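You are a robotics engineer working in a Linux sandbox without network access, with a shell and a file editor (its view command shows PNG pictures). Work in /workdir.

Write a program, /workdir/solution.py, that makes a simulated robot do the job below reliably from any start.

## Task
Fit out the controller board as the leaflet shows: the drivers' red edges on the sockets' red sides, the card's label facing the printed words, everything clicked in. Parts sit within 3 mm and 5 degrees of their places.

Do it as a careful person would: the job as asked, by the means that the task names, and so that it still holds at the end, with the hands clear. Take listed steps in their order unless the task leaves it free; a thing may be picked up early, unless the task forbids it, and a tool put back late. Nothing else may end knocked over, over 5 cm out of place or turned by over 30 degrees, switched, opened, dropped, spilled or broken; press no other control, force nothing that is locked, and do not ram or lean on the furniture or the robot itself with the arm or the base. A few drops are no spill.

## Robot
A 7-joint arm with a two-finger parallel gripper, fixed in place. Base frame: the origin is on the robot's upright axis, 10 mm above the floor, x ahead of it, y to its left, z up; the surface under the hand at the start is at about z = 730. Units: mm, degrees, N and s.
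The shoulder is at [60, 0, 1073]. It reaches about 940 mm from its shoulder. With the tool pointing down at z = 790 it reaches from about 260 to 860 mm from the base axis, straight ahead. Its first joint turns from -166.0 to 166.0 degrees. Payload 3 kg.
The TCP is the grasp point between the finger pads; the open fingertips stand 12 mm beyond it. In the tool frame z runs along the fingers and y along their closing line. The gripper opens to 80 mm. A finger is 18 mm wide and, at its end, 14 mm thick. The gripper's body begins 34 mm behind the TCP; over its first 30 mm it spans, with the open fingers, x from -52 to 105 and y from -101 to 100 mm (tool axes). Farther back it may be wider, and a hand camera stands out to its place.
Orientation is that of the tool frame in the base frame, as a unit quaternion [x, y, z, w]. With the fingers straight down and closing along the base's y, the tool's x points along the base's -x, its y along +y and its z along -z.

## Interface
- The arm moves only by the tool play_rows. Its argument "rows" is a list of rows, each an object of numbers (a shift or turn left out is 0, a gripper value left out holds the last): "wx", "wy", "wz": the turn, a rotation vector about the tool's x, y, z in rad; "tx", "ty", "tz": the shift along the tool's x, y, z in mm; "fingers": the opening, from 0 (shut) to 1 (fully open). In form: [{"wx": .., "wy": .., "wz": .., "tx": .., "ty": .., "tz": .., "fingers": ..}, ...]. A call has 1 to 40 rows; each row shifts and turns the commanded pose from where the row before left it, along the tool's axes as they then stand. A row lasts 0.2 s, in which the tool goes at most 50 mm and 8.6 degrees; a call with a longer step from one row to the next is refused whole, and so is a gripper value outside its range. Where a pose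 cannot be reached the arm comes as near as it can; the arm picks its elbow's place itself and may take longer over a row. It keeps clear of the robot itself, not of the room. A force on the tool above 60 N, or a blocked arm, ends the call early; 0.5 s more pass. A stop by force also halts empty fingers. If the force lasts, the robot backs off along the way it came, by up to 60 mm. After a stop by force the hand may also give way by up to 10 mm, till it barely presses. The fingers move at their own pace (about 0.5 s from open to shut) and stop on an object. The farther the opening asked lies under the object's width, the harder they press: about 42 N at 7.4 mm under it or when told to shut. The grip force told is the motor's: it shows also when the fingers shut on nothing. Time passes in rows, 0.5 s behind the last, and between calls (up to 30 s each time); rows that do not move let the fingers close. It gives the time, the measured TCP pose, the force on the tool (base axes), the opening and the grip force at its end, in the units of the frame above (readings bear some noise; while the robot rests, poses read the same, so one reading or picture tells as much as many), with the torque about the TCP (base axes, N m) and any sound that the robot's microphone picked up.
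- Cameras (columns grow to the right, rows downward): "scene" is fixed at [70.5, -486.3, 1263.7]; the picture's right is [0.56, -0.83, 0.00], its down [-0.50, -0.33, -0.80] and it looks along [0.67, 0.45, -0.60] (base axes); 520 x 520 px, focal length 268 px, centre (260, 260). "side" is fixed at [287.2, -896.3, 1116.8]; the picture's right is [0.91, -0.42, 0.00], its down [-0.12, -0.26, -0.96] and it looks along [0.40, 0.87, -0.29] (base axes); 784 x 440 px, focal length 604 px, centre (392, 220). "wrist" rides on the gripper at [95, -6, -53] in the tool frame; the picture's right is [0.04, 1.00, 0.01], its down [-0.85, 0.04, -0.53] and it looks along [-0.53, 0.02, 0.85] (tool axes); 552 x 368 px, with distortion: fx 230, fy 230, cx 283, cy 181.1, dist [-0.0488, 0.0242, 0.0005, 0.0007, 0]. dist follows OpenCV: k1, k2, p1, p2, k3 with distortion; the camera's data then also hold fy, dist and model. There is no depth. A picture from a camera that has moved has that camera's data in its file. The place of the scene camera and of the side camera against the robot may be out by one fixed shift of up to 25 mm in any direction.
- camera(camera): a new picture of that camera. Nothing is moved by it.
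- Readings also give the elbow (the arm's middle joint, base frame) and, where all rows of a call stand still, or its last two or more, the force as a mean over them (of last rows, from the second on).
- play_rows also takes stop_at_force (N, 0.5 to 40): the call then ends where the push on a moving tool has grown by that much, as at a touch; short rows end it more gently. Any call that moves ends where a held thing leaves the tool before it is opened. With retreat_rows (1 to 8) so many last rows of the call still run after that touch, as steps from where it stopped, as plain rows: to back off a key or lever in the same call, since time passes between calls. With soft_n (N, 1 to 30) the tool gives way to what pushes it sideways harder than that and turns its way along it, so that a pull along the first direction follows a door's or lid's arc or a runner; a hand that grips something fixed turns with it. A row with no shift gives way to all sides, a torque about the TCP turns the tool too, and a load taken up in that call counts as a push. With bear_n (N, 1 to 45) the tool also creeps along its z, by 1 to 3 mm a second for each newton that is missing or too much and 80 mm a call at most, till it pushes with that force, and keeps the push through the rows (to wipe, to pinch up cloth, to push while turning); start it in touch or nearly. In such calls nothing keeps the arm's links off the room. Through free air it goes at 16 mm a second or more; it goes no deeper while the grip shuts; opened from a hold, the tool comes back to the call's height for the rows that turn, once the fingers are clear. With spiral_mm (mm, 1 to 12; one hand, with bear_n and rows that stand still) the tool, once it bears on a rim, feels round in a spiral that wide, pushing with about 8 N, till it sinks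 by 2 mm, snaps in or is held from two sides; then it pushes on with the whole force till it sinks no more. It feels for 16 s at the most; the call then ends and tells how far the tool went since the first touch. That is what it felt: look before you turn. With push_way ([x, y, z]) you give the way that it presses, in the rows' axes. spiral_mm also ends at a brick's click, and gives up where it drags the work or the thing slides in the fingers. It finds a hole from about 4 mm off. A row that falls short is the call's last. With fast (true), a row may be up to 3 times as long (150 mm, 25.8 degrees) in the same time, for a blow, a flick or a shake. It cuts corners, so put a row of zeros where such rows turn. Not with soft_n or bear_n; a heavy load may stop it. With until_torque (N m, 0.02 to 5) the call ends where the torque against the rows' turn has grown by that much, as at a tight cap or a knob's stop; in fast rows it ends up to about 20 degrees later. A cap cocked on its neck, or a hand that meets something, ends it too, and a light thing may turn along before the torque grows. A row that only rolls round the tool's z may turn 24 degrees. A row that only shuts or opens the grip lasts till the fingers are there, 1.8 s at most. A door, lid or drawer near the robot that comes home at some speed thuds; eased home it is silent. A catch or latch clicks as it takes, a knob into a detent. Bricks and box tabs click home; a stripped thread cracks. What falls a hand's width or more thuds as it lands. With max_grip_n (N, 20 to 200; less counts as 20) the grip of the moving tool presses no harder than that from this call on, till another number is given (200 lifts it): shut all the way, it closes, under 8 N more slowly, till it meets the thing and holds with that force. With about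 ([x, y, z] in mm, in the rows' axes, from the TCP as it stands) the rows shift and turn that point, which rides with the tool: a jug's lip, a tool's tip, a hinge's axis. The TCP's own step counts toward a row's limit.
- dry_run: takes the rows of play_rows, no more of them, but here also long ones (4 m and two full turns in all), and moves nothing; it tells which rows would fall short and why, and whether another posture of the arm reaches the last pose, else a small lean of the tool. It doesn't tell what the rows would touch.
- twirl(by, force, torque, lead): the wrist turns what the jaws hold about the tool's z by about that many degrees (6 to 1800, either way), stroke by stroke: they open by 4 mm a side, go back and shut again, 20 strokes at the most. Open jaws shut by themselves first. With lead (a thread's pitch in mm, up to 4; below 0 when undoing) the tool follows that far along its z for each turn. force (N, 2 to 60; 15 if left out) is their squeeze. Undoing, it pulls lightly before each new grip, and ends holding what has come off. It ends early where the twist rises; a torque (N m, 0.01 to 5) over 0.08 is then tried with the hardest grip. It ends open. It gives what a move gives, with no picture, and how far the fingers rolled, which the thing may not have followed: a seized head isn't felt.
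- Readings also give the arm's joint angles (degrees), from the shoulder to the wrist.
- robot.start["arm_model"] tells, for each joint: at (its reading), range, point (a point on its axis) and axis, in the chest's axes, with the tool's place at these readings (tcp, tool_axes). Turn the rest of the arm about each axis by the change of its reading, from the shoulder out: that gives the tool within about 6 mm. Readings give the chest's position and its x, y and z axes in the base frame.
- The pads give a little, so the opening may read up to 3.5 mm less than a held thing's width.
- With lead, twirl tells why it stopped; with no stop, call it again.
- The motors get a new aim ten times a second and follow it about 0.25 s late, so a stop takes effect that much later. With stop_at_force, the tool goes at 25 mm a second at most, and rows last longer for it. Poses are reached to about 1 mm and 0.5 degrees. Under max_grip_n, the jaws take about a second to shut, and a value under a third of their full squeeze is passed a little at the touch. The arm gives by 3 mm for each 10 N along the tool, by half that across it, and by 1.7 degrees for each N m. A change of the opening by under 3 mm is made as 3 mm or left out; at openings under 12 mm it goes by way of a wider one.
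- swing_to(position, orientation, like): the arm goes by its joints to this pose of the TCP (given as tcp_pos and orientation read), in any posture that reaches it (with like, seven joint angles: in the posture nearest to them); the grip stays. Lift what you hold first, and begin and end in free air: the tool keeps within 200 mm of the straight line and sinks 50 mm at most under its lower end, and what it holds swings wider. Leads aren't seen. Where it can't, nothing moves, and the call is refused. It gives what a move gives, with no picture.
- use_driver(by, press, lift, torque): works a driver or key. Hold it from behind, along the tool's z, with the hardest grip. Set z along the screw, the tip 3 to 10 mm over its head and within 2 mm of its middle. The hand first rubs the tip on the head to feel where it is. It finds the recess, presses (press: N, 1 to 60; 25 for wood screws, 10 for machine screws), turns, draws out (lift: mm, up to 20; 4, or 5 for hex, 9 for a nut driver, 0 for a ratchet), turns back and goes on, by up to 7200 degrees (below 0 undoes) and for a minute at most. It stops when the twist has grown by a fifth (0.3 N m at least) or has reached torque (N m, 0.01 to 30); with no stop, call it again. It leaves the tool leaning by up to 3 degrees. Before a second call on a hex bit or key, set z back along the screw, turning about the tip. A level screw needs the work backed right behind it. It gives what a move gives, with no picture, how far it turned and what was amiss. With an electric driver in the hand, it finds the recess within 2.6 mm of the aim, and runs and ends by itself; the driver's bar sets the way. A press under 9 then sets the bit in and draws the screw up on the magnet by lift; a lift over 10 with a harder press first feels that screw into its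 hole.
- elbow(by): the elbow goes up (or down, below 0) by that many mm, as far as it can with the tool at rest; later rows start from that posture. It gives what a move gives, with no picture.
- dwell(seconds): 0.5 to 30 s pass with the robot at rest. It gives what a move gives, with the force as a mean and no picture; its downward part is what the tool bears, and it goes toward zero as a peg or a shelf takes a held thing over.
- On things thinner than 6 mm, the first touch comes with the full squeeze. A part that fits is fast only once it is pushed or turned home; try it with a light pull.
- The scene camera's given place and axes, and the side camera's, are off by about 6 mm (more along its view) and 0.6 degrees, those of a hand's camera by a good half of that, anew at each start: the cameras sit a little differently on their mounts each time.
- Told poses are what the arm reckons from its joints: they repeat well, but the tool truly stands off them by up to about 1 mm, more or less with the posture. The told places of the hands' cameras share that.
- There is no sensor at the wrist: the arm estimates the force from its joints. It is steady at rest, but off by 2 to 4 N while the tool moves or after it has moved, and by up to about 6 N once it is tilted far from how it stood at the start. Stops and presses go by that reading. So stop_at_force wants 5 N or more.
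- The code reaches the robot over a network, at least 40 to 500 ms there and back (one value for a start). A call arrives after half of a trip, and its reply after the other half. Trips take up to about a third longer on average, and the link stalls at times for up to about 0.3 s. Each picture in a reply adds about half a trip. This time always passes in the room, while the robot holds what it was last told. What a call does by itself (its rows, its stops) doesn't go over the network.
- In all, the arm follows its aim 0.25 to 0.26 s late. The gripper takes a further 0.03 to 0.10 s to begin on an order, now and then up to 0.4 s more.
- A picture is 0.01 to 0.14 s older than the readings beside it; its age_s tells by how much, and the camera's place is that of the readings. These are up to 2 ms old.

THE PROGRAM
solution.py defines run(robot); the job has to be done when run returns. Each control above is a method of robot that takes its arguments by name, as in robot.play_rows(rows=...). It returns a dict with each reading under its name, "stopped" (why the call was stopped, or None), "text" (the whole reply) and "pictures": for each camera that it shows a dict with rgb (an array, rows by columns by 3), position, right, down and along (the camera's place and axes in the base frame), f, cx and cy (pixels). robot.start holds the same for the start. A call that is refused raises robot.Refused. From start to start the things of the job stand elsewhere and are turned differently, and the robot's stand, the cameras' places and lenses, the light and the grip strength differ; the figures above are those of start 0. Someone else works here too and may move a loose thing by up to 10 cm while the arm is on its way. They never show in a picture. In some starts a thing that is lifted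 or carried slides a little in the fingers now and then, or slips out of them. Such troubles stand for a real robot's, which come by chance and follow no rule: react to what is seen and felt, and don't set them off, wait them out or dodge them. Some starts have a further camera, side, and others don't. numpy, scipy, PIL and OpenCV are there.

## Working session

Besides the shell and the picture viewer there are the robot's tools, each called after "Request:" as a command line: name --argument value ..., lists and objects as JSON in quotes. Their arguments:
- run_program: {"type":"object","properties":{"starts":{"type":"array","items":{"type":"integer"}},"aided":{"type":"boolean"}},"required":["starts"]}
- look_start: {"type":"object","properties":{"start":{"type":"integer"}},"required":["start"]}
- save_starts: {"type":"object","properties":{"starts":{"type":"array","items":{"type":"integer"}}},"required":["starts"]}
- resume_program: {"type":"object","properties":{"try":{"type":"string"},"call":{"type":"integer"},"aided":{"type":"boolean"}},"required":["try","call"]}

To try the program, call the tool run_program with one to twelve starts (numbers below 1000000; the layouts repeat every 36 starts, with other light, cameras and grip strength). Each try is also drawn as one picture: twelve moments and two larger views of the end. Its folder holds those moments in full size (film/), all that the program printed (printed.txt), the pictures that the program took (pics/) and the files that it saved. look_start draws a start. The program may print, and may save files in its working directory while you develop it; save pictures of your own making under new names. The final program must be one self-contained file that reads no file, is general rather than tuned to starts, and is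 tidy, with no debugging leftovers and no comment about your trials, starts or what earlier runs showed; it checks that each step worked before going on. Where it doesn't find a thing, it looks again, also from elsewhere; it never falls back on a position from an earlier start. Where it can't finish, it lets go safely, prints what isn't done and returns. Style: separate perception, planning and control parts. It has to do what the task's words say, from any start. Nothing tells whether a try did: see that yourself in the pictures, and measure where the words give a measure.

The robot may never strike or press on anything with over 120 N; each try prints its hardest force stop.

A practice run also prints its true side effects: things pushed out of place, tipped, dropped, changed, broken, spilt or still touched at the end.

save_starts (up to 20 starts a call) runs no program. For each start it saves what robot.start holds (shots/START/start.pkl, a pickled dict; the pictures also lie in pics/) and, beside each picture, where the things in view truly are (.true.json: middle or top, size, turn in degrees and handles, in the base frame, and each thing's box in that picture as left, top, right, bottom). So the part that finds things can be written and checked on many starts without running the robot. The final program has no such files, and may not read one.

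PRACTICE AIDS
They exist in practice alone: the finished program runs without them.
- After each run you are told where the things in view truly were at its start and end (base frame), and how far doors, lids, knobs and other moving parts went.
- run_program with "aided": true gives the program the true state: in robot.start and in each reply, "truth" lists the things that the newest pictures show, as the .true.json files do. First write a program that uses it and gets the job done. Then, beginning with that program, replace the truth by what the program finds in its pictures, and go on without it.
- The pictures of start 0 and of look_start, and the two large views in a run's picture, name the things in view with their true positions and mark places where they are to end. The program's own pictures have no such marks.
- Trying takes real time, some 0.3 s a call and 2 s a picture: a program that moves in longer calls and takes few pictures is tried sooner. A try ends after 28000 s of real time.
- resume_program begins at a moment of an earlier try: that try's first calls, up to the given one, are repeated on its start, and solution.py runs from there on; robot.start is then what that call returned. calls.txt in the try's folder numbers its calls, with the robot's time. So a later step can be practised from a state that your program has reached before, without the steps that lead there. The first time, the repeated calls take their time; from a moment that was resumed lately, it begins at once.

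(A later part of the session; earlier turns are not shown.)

```bash
cd /workdir && cat src/00_head.py src/10_drawings.py
```

```text
"""Fit out the printer controller board: five drivers, two fuses, the card, two plugs, the fan.

The file has five parts: geometry, the kit's drawings, perception, planning and control.
Lengths are mm, angles degrees; poses are 4 x 4 matrices in the base frame unless named otherwise.
"""
import collections
import copy
import functools
import itertools

import cv2
import numpy as np
from scipy import ndimage
from scipy.spatial import ConvexHull, cKDTree
from scipy.spatial.transform import Rotation

# ======================================================================================
# Geometry
# ======================================================================================

EX, EY, EZ = np.eye(3)


def unit(v):
    v = np.asarray(v, float)
    return v / np.maximum(np.linalg.norm(v, axis=-1, keepdims=True), 1e-12)


def pose(rot=None, at=(0, 0, 0)):
    T = np.eye(4)
    if rot is not None:
        T[:3, :3] = rot
    T[:3, 3] = at
    return T


def shift(*at):
    return pose(at=at if len(at) == 3 else at[0])


def turn(axis, degrees):
    return pose(cv2.Rodrigues(unit(axis) * np.radians(degrees))[0])


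def twist(step):
    """The pose of a small step: three shifts and a rotation vector (rad)."""
    return pose(cv2.Rodrigues(np.array(step[3:6], float))[0], step[:3])


def inverse(T):
    return pose(T[:3, :3].T, -T[:3, :3].T @ T[:3, 3])


def apply(T, points):
    return np.asarray(points, float) @ T[:3, :3].T + T[:3, 3]


def rotvec(rot):
    return Rotation.from_matrix(rot[:3, :3]).as_rotvec()


def gap(A, B):
    """Distance and angle between two poses."""
    cos = (np.trace(A[:3, :3].T @ B[:3, :3]) - 1) / 2
    return np.linalg.norm(A[:3, 3] - B[:3, 3]), np.degrees(np.arccos(np.clip(cos, -1, 1)))


def angle(a, b):
    return np.degrees(np.arccos(np.clip(unit(a) @ unit(b), -1, 1)))


def heading(v):
    return np.degrees(np.arctan2(v[1], v[0]))


def wrap(degrees):
    return (degrees + 180) % 360 - 180


def box(size, z, x=0.0, y=0.0):
    """An axis-parallel box as [low corner, high corner], from its footprint and its z range."""
    return np.array([[x - size[0] / 2, y - size[1] / 2, z[0]], [x + size[0] / 2, y + size[1] / 2, z[1]]], float)


def corners(b):
    return np.asarray(b)[..., list(itertools.product((0, 1), repeat=3)), [0, 1, 2]]


def blocked(origins, ways, boxes, shrink=0.08):
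    """Which rays run into one of the boxes."""
    origins, ways = np.moveaxis(np.float32(origins), -1, 0), np.moveaxis(np.float32(ways), -1, 0)
    slopes = 1 / np.where(np.abs(ways) < 1e-9, np.float32(1e-9), ways)
    hit = np.zeros(np.broadcast_shapes(origins.shape[1:], ways.shape[1:]), bool)
    for low, high in np.float32(boxes) + np.float32([[shrink], [-shrink]]):
        enter, leave = 0, np.inf
        for k in range(3):
            a, b = (low[k] - origins[k]) * slopes[k], (high[k] - origins[k]) * slopes[k]
            enter, leave = np.maximum(enter, np.minimum(a, b)), np.minimum(leave, np.maximum(a, b))
        hit |= leave > enter
    return hit


def box_distance(points, boxes):
    """Signed distance of each point to the nearest of the boxes."""
    boxes = np.asarray(boxes)
    d = np.abs(points[..., None, :] - boxes.mean(1)) - (boxes[:, 1] - boxes[:, 0]) / 2
    return (np.linalg.norm(np.maximum(d, 0), axis=-1) + np.minimum(d.max(-1), 0)).min(-1)


def loop(points):
    points = np.asarray(points, float)
    return list(zip(points, np.roll(points, -1, 0)))


def rim(size, z, x=0.0, y=0.0):
    return loop([(x + a * size[0] / 2, y + b * size[1] / 2, z) for a, b in ((-1, -1), (1, -1), (1, 1), (-1, 1))])


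def circle(radius, z, x=0.0, y=0.0, sides=12):
    a = np.arange(sides) * 2 * np.pi / sides
    radius = radius / np.cos(np.pi / sides)
    return loop(np.c_[x + radius * np.cos(a), y + radius * np.sin(a), np.full(sides, z)])


def box_lines(b):
    return [(p, q) for p, q in itertools.combinations(corners(b), 2) if np.sum(p != q) == 1]



# ======================================================================================
# The kit's drawings, at nominal size; the true scale is measured.
# Kit frame: origin on the wood under the controller's middle, y away from the printed words.
# Part frames: z up and axes as the kit's when the part is seated.
# ======================================================================================

COLOURS = {
    "wood": (205, 163, 115), "table": (150, 150, 150), "mat": (55, 105, 72), "pcb": (22, 85, 42),
    "grey": (95, 95, 100), "black": (35, 35, 37), "steel": (170, 170, 170), "white": (215, 215, 210),
    "red": (185, 38, 42), "orange": (225, 110, 30), "yellow": (215, 170, 35), "gold": (190, 150, 65),
    "blue": (25, 85, 175), "navy": (25, 42, 100), "teal": (35, 150, 145),
}

DRIVER_SOCKETS = [(x, 24) for x in (-48, -24, 0, 24, 48)]
FUSE_STANDS = [(150, -41, 7.9), (205, -41, 7.9)]
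CARD_STAND = (262, -41, 0)


def draw_kit():
    """Blocks (material, box) and further lines of the wooden board with its holders."""
    blocks = [("wood", box((598, 219), (-9, 0), 0, 24))]
    blocks += [("grey", box((214, 130), (0, 4.9)))]
    blocks += [("grey", box((9.5, 23.8), (0, 7.7), x, y))
               for x, y in ((-250, -41), (-200, -41), (-150, -41), (-225, 14), (-165, 14))]
    blocks += [("grey", box((7.9, 39.8), (0, 9.7), x, 84)) for x in (-250, -150)]
    holders = [((24, 10), (16.8, 2.2), z, x, y) for x, y, z in FUSE_STANDS]
    holders += [((32, 10), (26.2, 3.1), 9.8, *CARD_STAND[:2]),
                ((21.3, 14.3), (16.5, 9.5), 4.8, 160, 17), ((36.3, 14.3), (31.5, 9.5), 4.8, 230, 17)]
    blocks += [("grey", box(size, (0, z), x, y)) for size, _, z, x, y in holders]
    return blocks, [line for _, slot, z, x, y in holders for line in rim(slot, z, x, y)]


def draw_controller():
    blocks = [("pcb", box((179.8, 99.8), (4.9, 9.4))),
              ("black", box((13.8, 13.8), (9.4, 11), -18, -6)), ("black", box((7.6, 7.6), (9.4, 11), 22, -6))]
    lines = []
    for x, y in DRIVER_SOCKETS:
        for side, material in ((-1, "red"), (1, "black")):
            blocks.append((material, box((9.9, 24.2), (9.4, 18), x + side * 4.95, y)))
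            lines += rim((2.7, 20.6), 18, x + side * 6.35, y)
        blocks.append((None, box((6, 6), (9.4, 18), x, 43)))
    for material, size, slot, z, x in (("black", (24, 11), (16.1, 2.2), 18.4, -68),
                                       ("black", (24, 11), (16.1, 2.2), 18.4, -36),
                                       ("steel", (30.2, 8.3), (26.1, 4.2), 22.5, 0),
                                       ("orange", (19.2, 12.3), (14.2, 7.3), 18.4, 32),
                                       ("orange", (34.2, 12.3), (29.2, 7.3), 18.4, 66)):
        blocks.append((material, box(size, (9.4, z), x, -28)))
        lines += rim(slot, z, x, -28)
    for side in (-1, 1):
        blocks += [(None, box((11, 11), (9.4, 39.5), side * 74, 24)), (None, box((5, 5), (39.5, 47), side * 74, 24)),
                   (None, box((2, 116), (4.9, 14), side * 99))]
    return blocks, lines


def draw_driver():
    blocks = [("white", box((15.2, 20.3), (0, 1.6))), ("blue", box((9, 14), (1.6, 14.5))),
              ("red", box((2.2, 20.4), (0, 1.7), -6.6)), ("black", box((7, 7), (-1, 0)))]
    for x, material in ((-6.35, "red"), (6.35, "black")):
        blocks += [(material, box((2.5, 20.3), (-2.5, 0), x)), ("gold", box((0.7, 18.4), (-8.5, -2.5), x))]
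    return blocks, []


def draw_fuse(colour):
    blocks = [(colour, box((17.8, 4.2), (0, 10.3))), (colour, box((19, 5), (10.3, 12.3)))]
    return blocks + [("steel", box((5.2, 0.8), (-6.4, 0), x)) for x in (-4.6, 4.6)], []


def draw_card():
    return [("navy", box((24, 2.1), (0, 32))), ("white", box((20, 0.1), (13.6, 30), 0, -1.1))], []


def draw_plug(ways):
    blocks = [("orange", box((7.5 * ways, 12.6), (0, 13.8))), ("orange", box((7.5 * ways - 1, 6.9), (-8, 0)))]
    for x in 7.5 * (np.arange(ways) - (ways - 1) / 2):
        blocks += [("grey", box((4.4, 0.1), (2.9, 7.9), x, -6.35)), ("steel", box((4, 4), (13.8, 13.9), x))]
    return blocks, []


def draw_fan():
    blocks = [("black", box((40, 40), (0, 10))), ("steel", box((14, 14), (10, 10.1))), ("teal", box((112, 44), (-4, 0)))]
    blocks += [("teal", box((6.5, 41 - 6 * i), (-4, 0), side * (59.25 + 6.5 * i))) for side in (-1, 1) for i in range(4)]
    half = np.array([(82, -10), (82, 10), (56, 22), (-56, 22)])
    lines = [line for z in (-4, 0) for line in loop([(x, y, z) for x, y in (*half, *-half)])]
    return blocks, lines + box_lines(blocks[0][1]) + circle(3, 0, -74) + circle(3, 0, 74) + circle(7.8, 10.1, sides=24)


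LEAFLET_SLOPE = 62
LEAFLET_PICTURES = [(-152, 195, 85, 40), (-50, 195, 85, 45), (50, 198, 100, 80), (150, 198, 100, 80),
                    (-150, 65, 100, 90), (-48, 65, 85, 60), (52, 78, 85, 52), (151, 70, 88, 52)]


def draw_leaflet():
    """The leaflet on its stand as a flight of steps; the origin is the middle of its front foot."""
    slope = np.tan(np.radians(LEAFLET_SLOPE))
    return [(None, np.array([[-215, z / slope - 4, z], [215, 200, z + 15]])) for z in range(0, 270, 15)], rim((420, 193), 0, 0, 96)


def face_grid(b, step, with_rims):
    """Points, normals and areas on the six faces of a box."""
    counts = np.maximum(np.ceil((b[1] - b[0]) / step), 1).astype(int)
    cell = (b[1] - b[0]) / counts
    ticks = [b[0, k] + cell[k] * (np.arange(n + 1) if with_rims else np.arange(n) + 0.5) for k, n in enumerate(counts)]
    for k, side in itertools.product(range(3), range(2)):
        points = np.stack(np.meshgrid(*[[b[side, k]] if j == k else ticks[j] for j in range(3)]), -1).reshape(-1, 3)
        yield points, np.eye(3)[k] * (2 * side - 1), cell.prod() / cell[k]


def box_points(boxes, step):
    return np.unique(np.vstack([points for b in boxes for points, _, _ in face_grid(b, step, True)]).round(3), axis=0)


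def sphere_points(count):
    z, a = 1 - (2 * np.arange(count) + 1) / count, np.arange(count) * np.pi * (3 - np.sqrt(5))
    return np.c_[np.sqrt(1 - z * z) * np.cos(a), np.sqrt(1 - z * z) * np.sin(a), z]


class Skin:
    """Small patches that cover a shape, each with its material and the sides from which it shows."""
    SIDES = sphere_points(400)

    def __init__(self, shape, step):
        patches = [(*point, *normal * area, k) for k, b in enumerate(shape.boxes)
                   for points, normal, area in face_grid(b, step, False) for point in points if area > 0.15 * step]
        patches = np.array(patches)
        points, normals = patches[:, :3], unit(patches[:, 3:6])
        shows = ~blocked(points + 0.02 * normals, self.SIDES[:, None], shape.boxes, 0.0)
        keep = (shows & (self.SIDES @ normals.T > 0.2)).mean(0) > 0.03
        self.points, self.areas = np.float32(points[keep]), np.float32(patches[keep, 3:6])
        self.shows = (shows | (self.SIDES @ normals.T < 0))[:, keep]
        self.materials = sorted(set(shape.materials))
        self.material = np.array([self.materials.index(shape.materials[int(k)]) for k in patches[keep, 6]])


class Shape:
    """A drawing at its true scale, as boxes and as points on its edges."""

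    def __init__(self, drawing, scale, edge_step=1.0, block_edges=True):
        blocks, lines = drawing
        self.materials = [material for material, _ in blocks]
        self.boxes = np.array([b for _, b in blocks]) * scale
        self.corners = np.vstack([corners(b) for b in self.boxes])
        self.middle = (self.corners.min(0) + self.corners.max(0)) / 2
        self.radius = np.linalg.norm(self.corners - self.middle, axis=1).max()
        if block_edges:
            lines = lines + [line for material, b in blocks if material not in (None, "gold") for line in box_lines(b)]
        edges = []
        for a, b in lines:
            length = np.linalg.norm(b - a)
            count = max(1, int((length - 1.5) / edge_step)) if length > 0.9 else 0
            edges += [(*scale * (a + (b - a) * (i + 1) / (count + 1)), *unit(b - a)) for i in range(count)]
        edges = np.unique(np.round(edges, 3).reshape(-1, 6), axis=0)
        self.edge_points, self.edge_ways = edges[:, :3], edges[:, 3:]

    def skin(self):
        return Skin(self, max(2.0, self.radius / 14))

    def rests(self):
        """Outward normals of the faces on which the shape can lie."""
        solid = self.boxes[np.ptp(self.boxes, axis=1).min(1) > 0.2]
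        hull, faces = ConvexHull(corners(solid).reshape(-1, 3)).equations, []
        centre = np.average(self.boxes.mean(1), 0, np.prod(self.boxes[:, 1] - self.boxes[:, 0], 1))
        for plane in hull:
            foot = centre - plane[:3] * (plane[:3] @ centre + plane[3])
            if (hull[:, :3] @ foot + hull[:, 3]).max() < 0.15 and all(angle(plane[:3], face) > 1 for face in faces):
                faces.append(plane[:3])
        return faces


class Thing:
    def __init__(self, shape, at=None):
        self.shape, self.pose = shape, at

    @property
    def middle(self):
        return apply(self.pose, self.shape.middle)

    def boxes_near(self, point, radius):
        local = apply(inverse(self.pose), point)
        boxes = self.shape.boxes
        return boxes[np.linalg.norm(local - np.clip(local, boxes[:, 0], boxes[:, 1]), axis=1) < radius]


class Part(Thing):
    """A loose part. Its pose is None while it is in the hand or has not been found."""

    def __init__(self, kind, colour, shape):
        super().__init__(shape)
        self.kind, self.colour = kind, colour
        self.resting = self.seated = False


class Seat:
    """A place on the controller for parts of one shape; they enter it depth mm above home."""

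    def __init__(self, name, shape, home, depth):
        self.name, self.shape, self.home, self.depth = name, shape, home, depth
        self.part = None


def list_kit(scale):
    """The parts and their seats in the leaflet's order."""
    driver = Shape(draw_driver(), scale)
    rows = [(f"driver {i + 1}", "driver", "blue", driver, (*at, 20.5), 6) for i, at in enumerate(DRIVER_SOCKETS)]
    rows += [("the red fuse", "fuse", "red", Shape(draw_fuse("red"), scale), (-68, -28, 18.4), 6.4),
             ("the yellow fuse", "fuse", "yellow", Shape(draw_fuse("yellow"), scale), (-36, -28, 18.4), 6.4),
             ("the card", "card", "navy", Shape(draw_card(), scale), (0, -28, 9.5), 13),
             ("the two-way plug", "plug", "orange", Shape(draw_plug(2), scale), (32, -28, 18.4), 8),
             ("the four-way plug", "plug", "orange", Shape(draw_plug(4), scale), (66, -28, 18.4), 8),
             ("the fan", "fan", "teal", Shape(draw_fan(), scale, 2.5, block_edges=False), (0, 24, 43.5), 7.5)]
    return ([Part(kind, colour, shape) for _, kind, colour, shape, _, _ in rows],
            [Seat(name, shape, shift(scale * np.array(at)), scale * depth) for name, _, _, shape, at, depth in rows])
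```

```bash
cd /workdir && cat src/30_parts.py src/35_world.py
```

```text
# ======================================================================================
# Perception: colours and parts
# ======================================================================================

# Hue with its half width, then the ranges of saturation and of brightness against the wood.
SHADES = {
    "red": (2, 13, 0.4, 1, 0, 9), "orange": (24, 9, 0.52, 1, 0, 9), "yellow": (48, 8, 0.52, 1, 0, 9),
    "gold": (40, 12, 0.35, 1, 0, 9), "blue": (220, 12, 0.45, 1, 0, 9), "navy": (252, 34, 0.2, 1, 0, 0.9),
    "teal": (183, 14, 0.32, 1, 0.45, 9), "pcb": (140, 25, 0.25, 1, 0, 0.8), "white": (0, 180, 0, 0.16, 0.5, 9),
    "steel": (0, 180, 0, 0.18, 0.28, 9), "grey": (0, 180, 0, 0.15, 0.15, 1.1), "black": (0, 180, 0, 0.3, 0, 0.42),
}


def within(value, low, high, softness):
    return np.exp(-0.5 * (np.maximum(np.maximum(low - value, value - high), 0) / softness) ** 2)


class Palette:
    """The colours of the bare surfaces as this camera shows them under this light."""

    def __init__(self, views, kit, scale):
        def colour(xs, ys, z):
            points = apply(kit, scale * np.array(list(itertools.product(xs, ys, [z]))))
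            rgb = np.vstack([view.rgb[view.pixel(view.project(points[view.sees(points)]))] for view in views]) + 1
            return np.median(rgb / rgb.mean(1, keepdims=True), axis=0) * np.median(rgb.mean(1))

        grey = colour(range(-100, 101, 10), (-62, 62), 4.9)
        self.balance = np.float32(grey.mean() / grey * [0.99, 0.99, 1.02])
        floors = {"wood": colour(range(-280, 281, 10), (-78, 120), 0), "mat": colour(range(-150, 50, 10), (-130, -170), -9),
                  "table": colour(range(-340, -100, 10), (150, 180), -9), "pcb": colour(range(-80, 81, 5), (-15, 3), 9.4)}
        self.floors = {name: self.hsv(rgb[None, None])[:, 0, 0] for name, rgb in floors.items()}

    def hsv(self, rgb):
        return np.moveaxis(cv2.cvtColor(np.float32(rgb) * self.balance, cv2.COLOR_RGB2HSV), -1, 0)


class Evidence:
    """For each pixel of a view: how well a material fits it, against what is known to lie there."""

    def __init__(self, view, world, known, cell):
        self.hue, self.saturation, value = world.palette.hsv(view.rgb)
        self.noise = 2 / (value + 5)
        fits = {name: self.tinted(hue, 0, 0.8 * saturation, 1.12 * saturation)
                for name, (hue, saturation, _) in world.palette.floors.items()}
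        fits["wood"] *= view.cover(world.kit.pose, world.kit.shape.boxes[:1], 4)
        fits["pcb"] *= view.cover(world.board.pose, world.board.shape.boxes[:1], 4)
        albedo = np.array([floor[2] for floor in world.palette.floors.values()])[np.argmax(list(fits.values()), 0)]
        light = np.where(view.clear, value / albedo, np.median(value / albedo))
        light = cv2.medianBlur(np.uint8(np.clip(128 * light, 4, 255)), 2 * int(22 / cell) + 1) / np.float32(128)
        self.brightness = value / (light * world.palette.floors["wood"][2])
        fits["table"] *= ~view.cover(world.kit.pose, world.kit.shape.boxes[:1], -2)
        self.floor = np.max([fit * within(value / (light * world.palette.floors[name][2]), 0.6, 1.5, 0.1)
                             for name, fit in fits.items()], 0)
        self.open, self.taken, self.cache = view.clear.copy(), np.zeros_like(value), {}
        for thing in known:
            for material in set(thing.shape.materials) - {"wood", "pcb"}:
                mask = view.cover(thing.pose, thing.shape.boxes[[m == material for m in thing.shape.materials]], 1.0)
                if material is None:
                    self.open &= ~mask
                elif mask.any():
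                    self.taken = np.maximum(self.taken, mask * self.fit(material))

    def tinted(self, hue, spread, pale, full):
        apart = np.radians(np.maximum(np.abs(wrap(self.hue - np.float32(hue))) - spread, 0))
        return (within(self.saturation * np.cos(apart), pale, full, 0.04 + self.noise)
                * within(self.saturation * np.sin(apart), 0, 0, 0.03 + self.noise))

    def fit(self, material):
        if material not in self.cache:
            *tint, dark, bright = SHADES[material]
            fit = self.tinted(*tint) * within(self.brightness, dark, bright, 0.08)
            self.cache[material] = np.maximum(fit, 0.55 * self.fit("black")) if material == "navy" else fit
        return self.cache[material]

    def strange(self):
        return self.open * (1 - np.maximum(self.floor, self.taken))

    def of(self, material):
        """From -1, the bare floor, to 1, this material and nothing known."""
        fit, explained = self.fit(material), np.maximum(self.floor, self.taken)
        vote = (fit - explained - 0.4 * (1 - fit) * (1 - explained)) * (1 - 0.6 * self.taken) * self.open
        return np.float32(0.15 + 0.3 * vote if material == "gold" else vote) * self.open


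class PoseScore:
    """How well a shape at many poses near a point covers its colours in some views."""

    def __init__(self, views, world, known, shape, point):
        self.shape, self.point, self.cell = shape, point, max(0.55, shape.radius / 70)
        self.cuts = [view.cut_out(point, shape.radius + 20, self.cell) for view in views]
        self.evidence = [Evidence(cut, world, known, self.cell) for cut in self.cuts]
        self.sharp = [[evidence.of(material) for material in shape.skin.materials] for evidence in self.evidence]
        self.blur(0.5)

    def blur(self, pixels):
        self.maps = [np.array([cv2.GaussianBlur(image, (0, 0), pixels) for image in images]) for images in self.sharp]

    def __call__(self, rots, middles):
        """The area that fits less the area that does not, and the whole area shown, for each pose."""
        skin, score, area = self.shape.skin, 0, 0
        points = np.float32(skin.points - self.shape.middle).T
        for cut, maps in zip(self.cuts, self.maps):
            sight, size = cut.eye - middles, maps.shape[1]
            side = np.float32(unit(np.einsum("ni,nij->nj", sight, rots)))
            weight = np.maximum(side @ skin.areas.T, 0) * skin.shows[(side @ skin.SIDES.T).argmax(1)]
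            q = (np.float32(cut.pose[:3, :3].T @ rots).reshape(-1, 3) @ points).reshape(len(rots), 3, -1)
            q -= np.float32(sight @ cut.pose[:3, :3])[..., None]
            uv = np.clip(q[:, :2] * (np.float32(cut.focal[0]) / q[:, 2:]) + size / 2, 0, size - 1).astype(np.int32)
            votes = maps.ravel()[(np.int32(skin.material) * size + uv[:, 1]) * size + uv[:, 0]]
            nearness = ((cut.eye - self.point) ** 2).sum() / (sight ** 2).sum(1) / len(self.cuts)
            score, area = score + nearness * (weight * votes).sum(1), area + nearness * weight.sum(1)
        return score, area

    def at(self, T):
        score, area = self(T[None, :3, :3], apply(T, self.shape.middle)[None])
        return score[0], area[0]

    def pattern(self, T):
        """How alike the pattern of colours on the shape's skin is to the drawing's, from -1 to 1."""
        skin, sums = self.shape.skin, np.zeros(3)
        drawn = hues([COLOURS[material] for material in skin.materials])[skin.material] * [1, 1, 4]
        for cut in self.cuts:
            side, pixel = unit(apply(inverse(T), cut.eye) - self.shape.middle), cut.pixel(cut.project(apply(T, skin.points)))
            weight = np.maximum(skin.areas @ side, 0) * skin.shows[(skin.SIDES @ side).argmax()] * cut.clear[pixel] + 1e-9
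            a, b = (tones - np.average(tones, 0, weight) for tones in (drawn, hues(cut.rgb[pixel]) * [1, 1, 4]))
            sums += [weight @ product.sum(1) for product in (a * b, a * a + 0.01, b * b + 0.01)]
        return sums[0] / np.sqrt(sums[1] * sums[2])

    def spill(self, T, colour):
        """How much of a colour shows just outside the shape's outline."""
        rings = [cut.cover(T, self.shape.boxes, 5) & ~cut.cover(T, self.shape.boxes, 1.5) for cut in self.cuts]
        k = self.shape.skin.materials.index(colour)
        return sum((maps[k][ring] > 0.5).sum() for maps, ring in zip(self.sharp, rings)) / (np.sum(rings) + 1)

    def climb(self, rots, middles, stages):
        """Random steps uphill from many poses, fewer and finer stage by stage. Gives poses, the best first."""
        dice = np.random.default_rng(0)
        for keep, tries, mm, degrees, blur, rounds in stages:
            self.blur(blur)
            best = distinct(rots, middles, self(rots, middles)[0], keep)
            rots, middles = rots[best], middles[best]
            for _ in range(rounds):
                steps = dice.normal(size=(len(rots), tries, 6)) * dice.uniform(0, 1, (len(rots), tries, 2)).repeat(3, -1)
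                steps[:, 0] = 0
                turned = Rotation.from_rotvec(np.radians(degrees) * steps[..., 3:].reshape(-1, 3)).as_matrix()
                rots = turned @ rots.repeat(tries, 0)
                middles = (middles[:, None] + mm * steps[..., :3]).reshape(-1, 3)
                best = self(rots, middles)[0].reshape(-1, tries).argmax(1) + np.arange(0, len(rots), tries)
                rots, middles = rots[best], middles[best]
        best = distinct(rots, middles, self(rots, middles)[0], len(rots))
        return [pose(rots[i], middles[i] - rots[i] @ self.shape.middle) for i in best]


def distinct(rots, middles, scores, count):
    """Indices of the best poses that are not alike."""
    left, chosen = np.argsort(-scores), []
    while len(left) and len(chosen) < count:
        chosen.append(left[0])
        alike = (rots[left] * rots[left[0]]).sum((1, 2)) > 1 + 2 * np.cos(np.radians(22))
        left = left[~(alike & (np.linalg.norm(middles[left] - middles[left[0]], axis=1) < 5))]
    return chosen


ALL_TURNS = Rotation.random(1500, random_state=0).as_matrix()
CLIMB = ((70, 10, 2.0, 14, 2.5, 3), (24, 16, 1.3, 9, 1.5, 4), (6, 40, 0.7, 5, 0.7, 5))


def lay(face, T=np.eye(4)):
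    """T's orientation after the least turn that brings a face's outward normal straight down."""
    normal = T[:3, :3] @ face
    axis = np.cross(normal, -EZ)
    return turn(axis if np.linalg.norm(axis) > 1e-6 else EX, angle(normal, -EZ)) @ pose(T[:3, :3])


def rested(shape, T, face, floor):
    """The shape lying on a face on a level floor, its middle where it is at T."""
    flat = lay(face, T)
    at = apply(T, shape.middle) - apply(flat, shape.middle)
    return shift(*at[:2], floor - apply(flat, shape.corners)[:, 2].min()) @ flat


def first_guesses(part, point, levels):
    """Turns and middles: the part turned any way with its main colour at the point, and resting near the point."""
    shape = part.shape
    key = shape.skin.points[shape.skin.material == shape.skin.materials.index(part.colour)].mean(0)
    rots, middles = list(ALL_TURNS), list(point + ALL_TURNS @ (shape.middle - key))
    for face, yaw in itertools.product(shape.rests, range(0, 360, 20)):
        rot = (turn(EZ, yaw) @ lay(face))[:3, :3]
        height = ((shape.corners - shape.middle) @ face).max()
        for x, y, level in itertools.product((-5, 0, 5), (-5, 0, 5), levels):
            rots.append(rot)
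            middles.append((point[0] + x, point[1] + y, level + height))
    return np.array(rots), np.array(middles)


HALF_TURN = turn(EZ, 180)
Sighting = collections.namedtuple("Sighting", "merit pose resting colour pattern edges")


class Finder:
    """Fits a part to some views of the place round a point."""

    def __init__(self, views, world, part, point):
        self.views, self.world, self.part, self.point, self.shape = views, world, part, point, part.shape
        self.score = PoseScore(views, world, world.known(part), part.shape, point)
        near = [(thing.pose, thing.boxes_near(point, part.shape.radius + 35)) for thing in world.known(part)]
        self.near = [(T, boxes) for T, boxes in near if len(boxes)]

    def search(self):
        """The likeliest of all poses."""
        levels = self.world.levels(self.part)
        poses = self.score.climb(*first_guesses(self.part, self.point, levels), CLIMB)
        best, area = self.score.at(poses[0])
        guesses = []
        for T in (T for T in poses if self.score.at(T)[0] > best - 0.2 * area):
            guesses.append((T, False))
            low = apply(T, self.shape.corners)[:, 2].min()
            for face, floor in itertools.product(self.shape.rests, levels):
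                flat = rested(self.shape, T, face, floor)
                if (angle(T[:3, :3] @ face, -EZ) < 32 and abs(low - floor) < 7
                        and not any(resting and np.less(gap(flat, U), (1.2, 8)).all() for U, resting in guesses)):
                    guesses.append((flat, True))
        return max((self.refine(T, resting, area) for T, resting in guesses), key=lambda sighting: sighting.merit)

    def refine(self, T, resting, area=None):
        """Fit the edges from a pose, either way round, and rate the result."""
        score, area = self.score, area or self.score.at(T)[1]
        sigma = (2, 2, 0.15, 0.2, 0.2, 6) if resting else (2, 2, 2, 8, 8, 6)
        for reaches in ((4, 3), (2.5, 2, 1.5)):
            T = max(T, T @ HALF_TURN, key=lambda U: score.at(U)[0] / area + 0.5 * score.pattern(U))
            T, edges = fit_edges(self.views, self.shape, T, reaches, sigma, others=self.near)
        hull = apply(T, np.vstack([self.shape.corners, self.shape.skin.points]))
        air = min([hull[:, 2].min() - self.world.table] + [box_distance(apply(inverse(U), hull), boxes).min() for U, boxes in self.near])
        adrift = 0 if self.world.in_slot(T) else np.clip(abs(air) - 0.8, 0, 6)
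        colour, pattern = score.at(T)[0] / area, score.pattern(T)
        merit = colour + 0.5 * pattern + edges + 0.1 * resting - 0.07 * adrift - 1.5 * score.spill(T, self.part.colour)
        return Sighting(merit, T, resting, colour, pattern, edges)


def find_hold(views, world, part, hold):
    """How a part sits in the fingers, from views taken while holding it; it can only have slid or turned between the pads."""
    middle = apply(hold, part.shape.middle)
    slips = np.array(list(itertools.product(np.arange(-9, 9.1, 1.0), np.arange(-5, 15.1, 1.0), np.arange(-40, 41, 5))))
    rots = Rotation.from_rotvec(np.radians(slips[:, 2:]) * EY).as_matrix() @ hold[:3, :3]
    middles = middle + slips[:, :1] * EX + slips[:, 1:2] * EZ
    merit = -0.012 * np.linalg.norm(slips * [1, 1, 0.3], axis=1)
    for view in views:
        score = PoseScore([view], world, world.known(part), part.shape, apply(view.tool, middle + 4 * EZ))
        merit += score(view.tool[:3, :3] @ rots, apply(view.tool, middles))[0] / max(score.at(view.tool @ hold)[1], 80) / len(views)
    best = merit.argmax()
    found = pose(rots[best], middles[best] - rots[best] @ part.shape.middle)
    found, edges = fit_edges([view.in_tool_frame() for view in views], part.shape, found, (3, 2, 1.5), (1.5, 0.3, 1.5, 0.5, 3, 0.5))
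    return Sighting(merit[best] + edges, found, False, merit[best], slips[best], edges)


def find_leaflet(views, kit, table):
    """The pose of the leaflet behind the kit: where its eight pictures show as dark patches."""
    cell = 7
    sheet = floor_grid((210, 120), cell) + [0, 130, 0]
    template = np.float32(np.any([(np.abs(sheet[..., :2] - (x, y)) < (w / 2, h / 2)).all(-1)
                                  for x, y, w, h in LEAFLET_PICTURES], 0))
    template -= template.mean()
    strip = floor_grid((650, 120), cell) + [0, 130, 0]
    inks = []
    for view in views:
        grey = view.rgb.mean(-1) + 5
        paper = cv2.morphologyEx(grey, cv2.MORPH_CLOSE, np.ones((61, 61), np.uint8))
        inks.append(np.float32((np.clip(1 - grey / paper, 0, 0.3) - 0.12) * view.clear))
    best = (-np.inf, None)
    for y, yaw in itertools.product(range(125, 330, 5), range(-21, 22, 2)):
        foot = kit @ shift(100, y, table - kit[2, 3]) @ turn(EZ, yaw)
        points = apply(foot @ turn(EX, LEAFLET_SLOPE), strip)
        likeness = cv2.matchTemplate(sum(view.sample(view.project(points), ink) for view, ink in zip(views, inks)),
                                     template, cv2.TM_CCORR)[0]
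        if likeness.max() > best[0]:
            best = (likeness.max(), foot @ shift(cell * (likeness.argmax() - len(likeness) // 2), 0, 0))
    return best[1]


def best_views(views, point, count):
    """Near views of a point from different sides."""
    left, chosen = [view for view in views if view.sees(point + 12 * sphere_points(8)).mean() > 0.7], []
    while left and len(chosen) < count:
        chosen.append(max(left, key=lambda view: min([35] + [angle(view.eye - point, other.eye - point) for other in chosen])
                          / np.linalg.norm(view.eye - point) ** 2))
        left.remove(chosen[-1])
    return chosen


class World:
    """What is known of the things on the table."""

    def __init__(self, views, kit, scale):
        self.scale, self.table = scale, kit[2, 3] - 9 * scale
        self.palette = Palette(views, kit, scale)
        self.kit, self.board = Thing(Shape(draw_kit(), scale, 2.5), kit), Thing(Shape(draw_controller(), scale, 2.0), kit)
        self.leaflet, self.heaps = Thing(Shape(draw_leaflet(), 1.0, 50)), None
        self.parts, self.seats = list_kit(scale)

    def known(self, *but):
        things = (self.kit, self.board, self.leaflet, self.heaps, *self.parts)
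        return [thing for thing in things if thing and thing.pose is not None and thing not in but]

    def levels(self, part):
        """Heights at which a part's foot may rest: on the table, on the wood, in or on its holder."""
        return [self.table + self.scale * z for z in (0, 9, *{"fan": [18.7], "fuse": [10.5]}.get(part.kind, []))]

    def stands(self, kind):
        """Poses of a part in the kit's holders for its kind."""
        return [self.kit.pose @ shift(self.scale * np.array(at)) for at in {"fuse": FUSE_STANDS, "card": [CARD_STAND]}.get(kind, [])]

    def home(self, seat):
        return self.board.pose @ seat.home

    def in_slot(self, T):
        slots = self.stands("fuse") + self.stands("card") + [self.home(seat) for seat in self.seats]
        return angle(T[:3, 2], EZ) < 20 and any(gap(T, slot)[0] < 6 for slot in slots)

    def refit(self, thing, views):
        """Follow a slide of the kit or the controller. Tells whether its edges were found."""
        others = [(other.pose, other.shape.boxes) for other in self.known(thing, self.leaflet, self.heaps)]
        T, share = fit_edges(views, thing.shape, thing.pose, (7, 4, 2.5, 1.5), (3, 3, 0.01, 0.001, 0.001, 0.6), others=others)
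        if share > 0.5:
            if gap(T, thing.pose)[0] > 2:
                self.kit.pose = self.board.pose = T
            thing.pose = T
        return share > 0.5


class Survey:
    """Where, seen from many views, colours show that nothing known accounts for."""
    GRID = 4

    def __init__(self, views, world, colours, around=None, half=(600, 330)):
        self.views, self.world = views, world
        self.floor = floor_grid(half, self.GRID) + (0 if around is None else apply(inverse(world.kit.pose), around) * [1, 1, 0])
        self.points = apply(world.kit.pose, self.floor + np.arange(-6, 37, 6)[:, None, None, None] * EZ)
        self.layers, self.pixels, self.weights = [], [], []
        for view in views:
            evidence = Evidence(view, world, world.known(), (view.eye[2] - world.table) / view.focal[0])
            layers = {colour: np.maximum(evidence.of(colour), 0) ** 2 for colour in colours} | {None: evidence.strange()}
            self.layers.append({key: cv2.GaussianBlur(np.float32(layer), (0, 0), 2) for key, layer in layers.items()})
            self.pixels.append(np.int32(np.ravel_multi_index(view.pixel(view.project(self.points)), view.clear.shape)))
            self.weights.append(np.float32(evidence.open.flat[self.pixels[-1]] / ((self.points - view.eye) ** 2).sum(-1)))

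    def votes(self, colour):
        return (sum(weight * layers[colour].ravel()[pixels] for layers, pixels, weight in zip(self.layers, self.pixels, self.weights))
                / (sum(self.weights) + 5e-6))

    def strike_out(self, thing):
        for view, layers in zip(self.views, self.layers) if thing.pose is not None else ():
            mask = view.cover(thing.pose, thing.shape.boxes, 7)
            for layer in layers.values():
                layer[mask] = 0

    def places(self, part, count):
        """The points where a part's colour shows most."""
        votes = self.votes(part.colour)
        flat = votes.max(0)
        labels, _ = ndimage.label(flat > 0.3)
        too_large = (np.bincount(labels.ravel())[labels] > 16 * (part.shape.radius / self.GRID) ** 2) & (labels > 0)
        flat = ndimage.gaussian_filter(flat * ~ndimage.binary_dilation(too_large, iterations=2), 11 if part.kind == "fan" else 0.7)
        peaks = sorted(map(tuple, np.argwhere((flat == ndimage.maximum_filter(flat, 7)) & (flat > 0.015))), key=lambda at: -flat[at])
        points = (self.points[3 if part.kind == "fan" else votes[:, row, column].argmax(), row, column] for row, column in peaks)
        return list(itertools.islice((point for point in points if len(best_views(self.views, point, 2)) > 1), count))

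    def sight(self, part, count):
        """The best fit of a part at the places where its colour shows most, or None."""
        sightings = []
        for point in self.places(part, count):
            sightings.append(Finder(best_views(self.views, point, 4), self.world, part, point).search())
            if sightings[-1].merit > LEAST_MERIT[part.kind] + 0.2:
                break
        return max(sightings, key=lambda sighting: sighting.merit, default=None)

    def heaps(self):
        """Large unknown things, such as a cloth, as steps that rise toward their middle."""
        labels, _ = ndimage.label(ndimage.binary_opening(self.votes(None)[0] > 0.6, iterations=2))
        large = ndimage.binary_fill_holes((labels > 0) & (np.bincount(labels.ravel())[labels] * self.GRID ** 2 > 2500))
        inside, blocks = ndimage.distance_transform_edt(ndimage.binary_dilation(large, iterations=2)) * self.GRID, []
        for (depth, height), row in itertools.product(((0, 30), (14, 60), (30, 90)), range(0, len(inside), 3)):
            for (run,) in ndimage.find_objects(ndimage.label(inside[row] > depth)[0]):
                low, high = self.floor[row, run.start], self.floor[row, run.stop - 1]
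                blocks.append((None, np.array([low - [2, 6, 9], high + [2, 6, height - 9]])))
        return Thing(Shape((blocks, []), 1.0), self.world.kit.pose) if blocks else Thing(None)


SEARCH_ORDER = ("teal", "blue", "orange", "navy", "red", "yellow")
LEAST_MERIT = {"driver": 0.95, "fuse": 1.05, "card": 0.9, "plug": 1.2, "fan": 1.0}


def red_side(views, world, seat):
    """-1 or 1: the side of a driver's socket, along the controller's x, that is red."""
    def redness(side):
        points = apply(world.board.pose, seat.home[:3, 3] + world.scale * np.array([(side * 3, y, -2.5) for y in (-6, 0, 6)]))
        return np.mean(np.concatenate([hues(view.rgb[view.pixel(view.project(points[view.sees(points)]))])[:, 0] for view in views]))

    return max((-1, 1), key=redness)


def colour_misses(views, world, part):
    """Whether the views show bare floor where a part is thought to be."""
    views = [view for view in views if view.sees(part.middle + 15 * sphere_points(8)).all() and np.linalg.norm(view.eye - part.middle) < 300]
    if not views:
        return False
    score, area = PoseScore(views, world, world.known(part), part.shape, part.middle).at(part.pose)
    return score < -0.55 * area
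```

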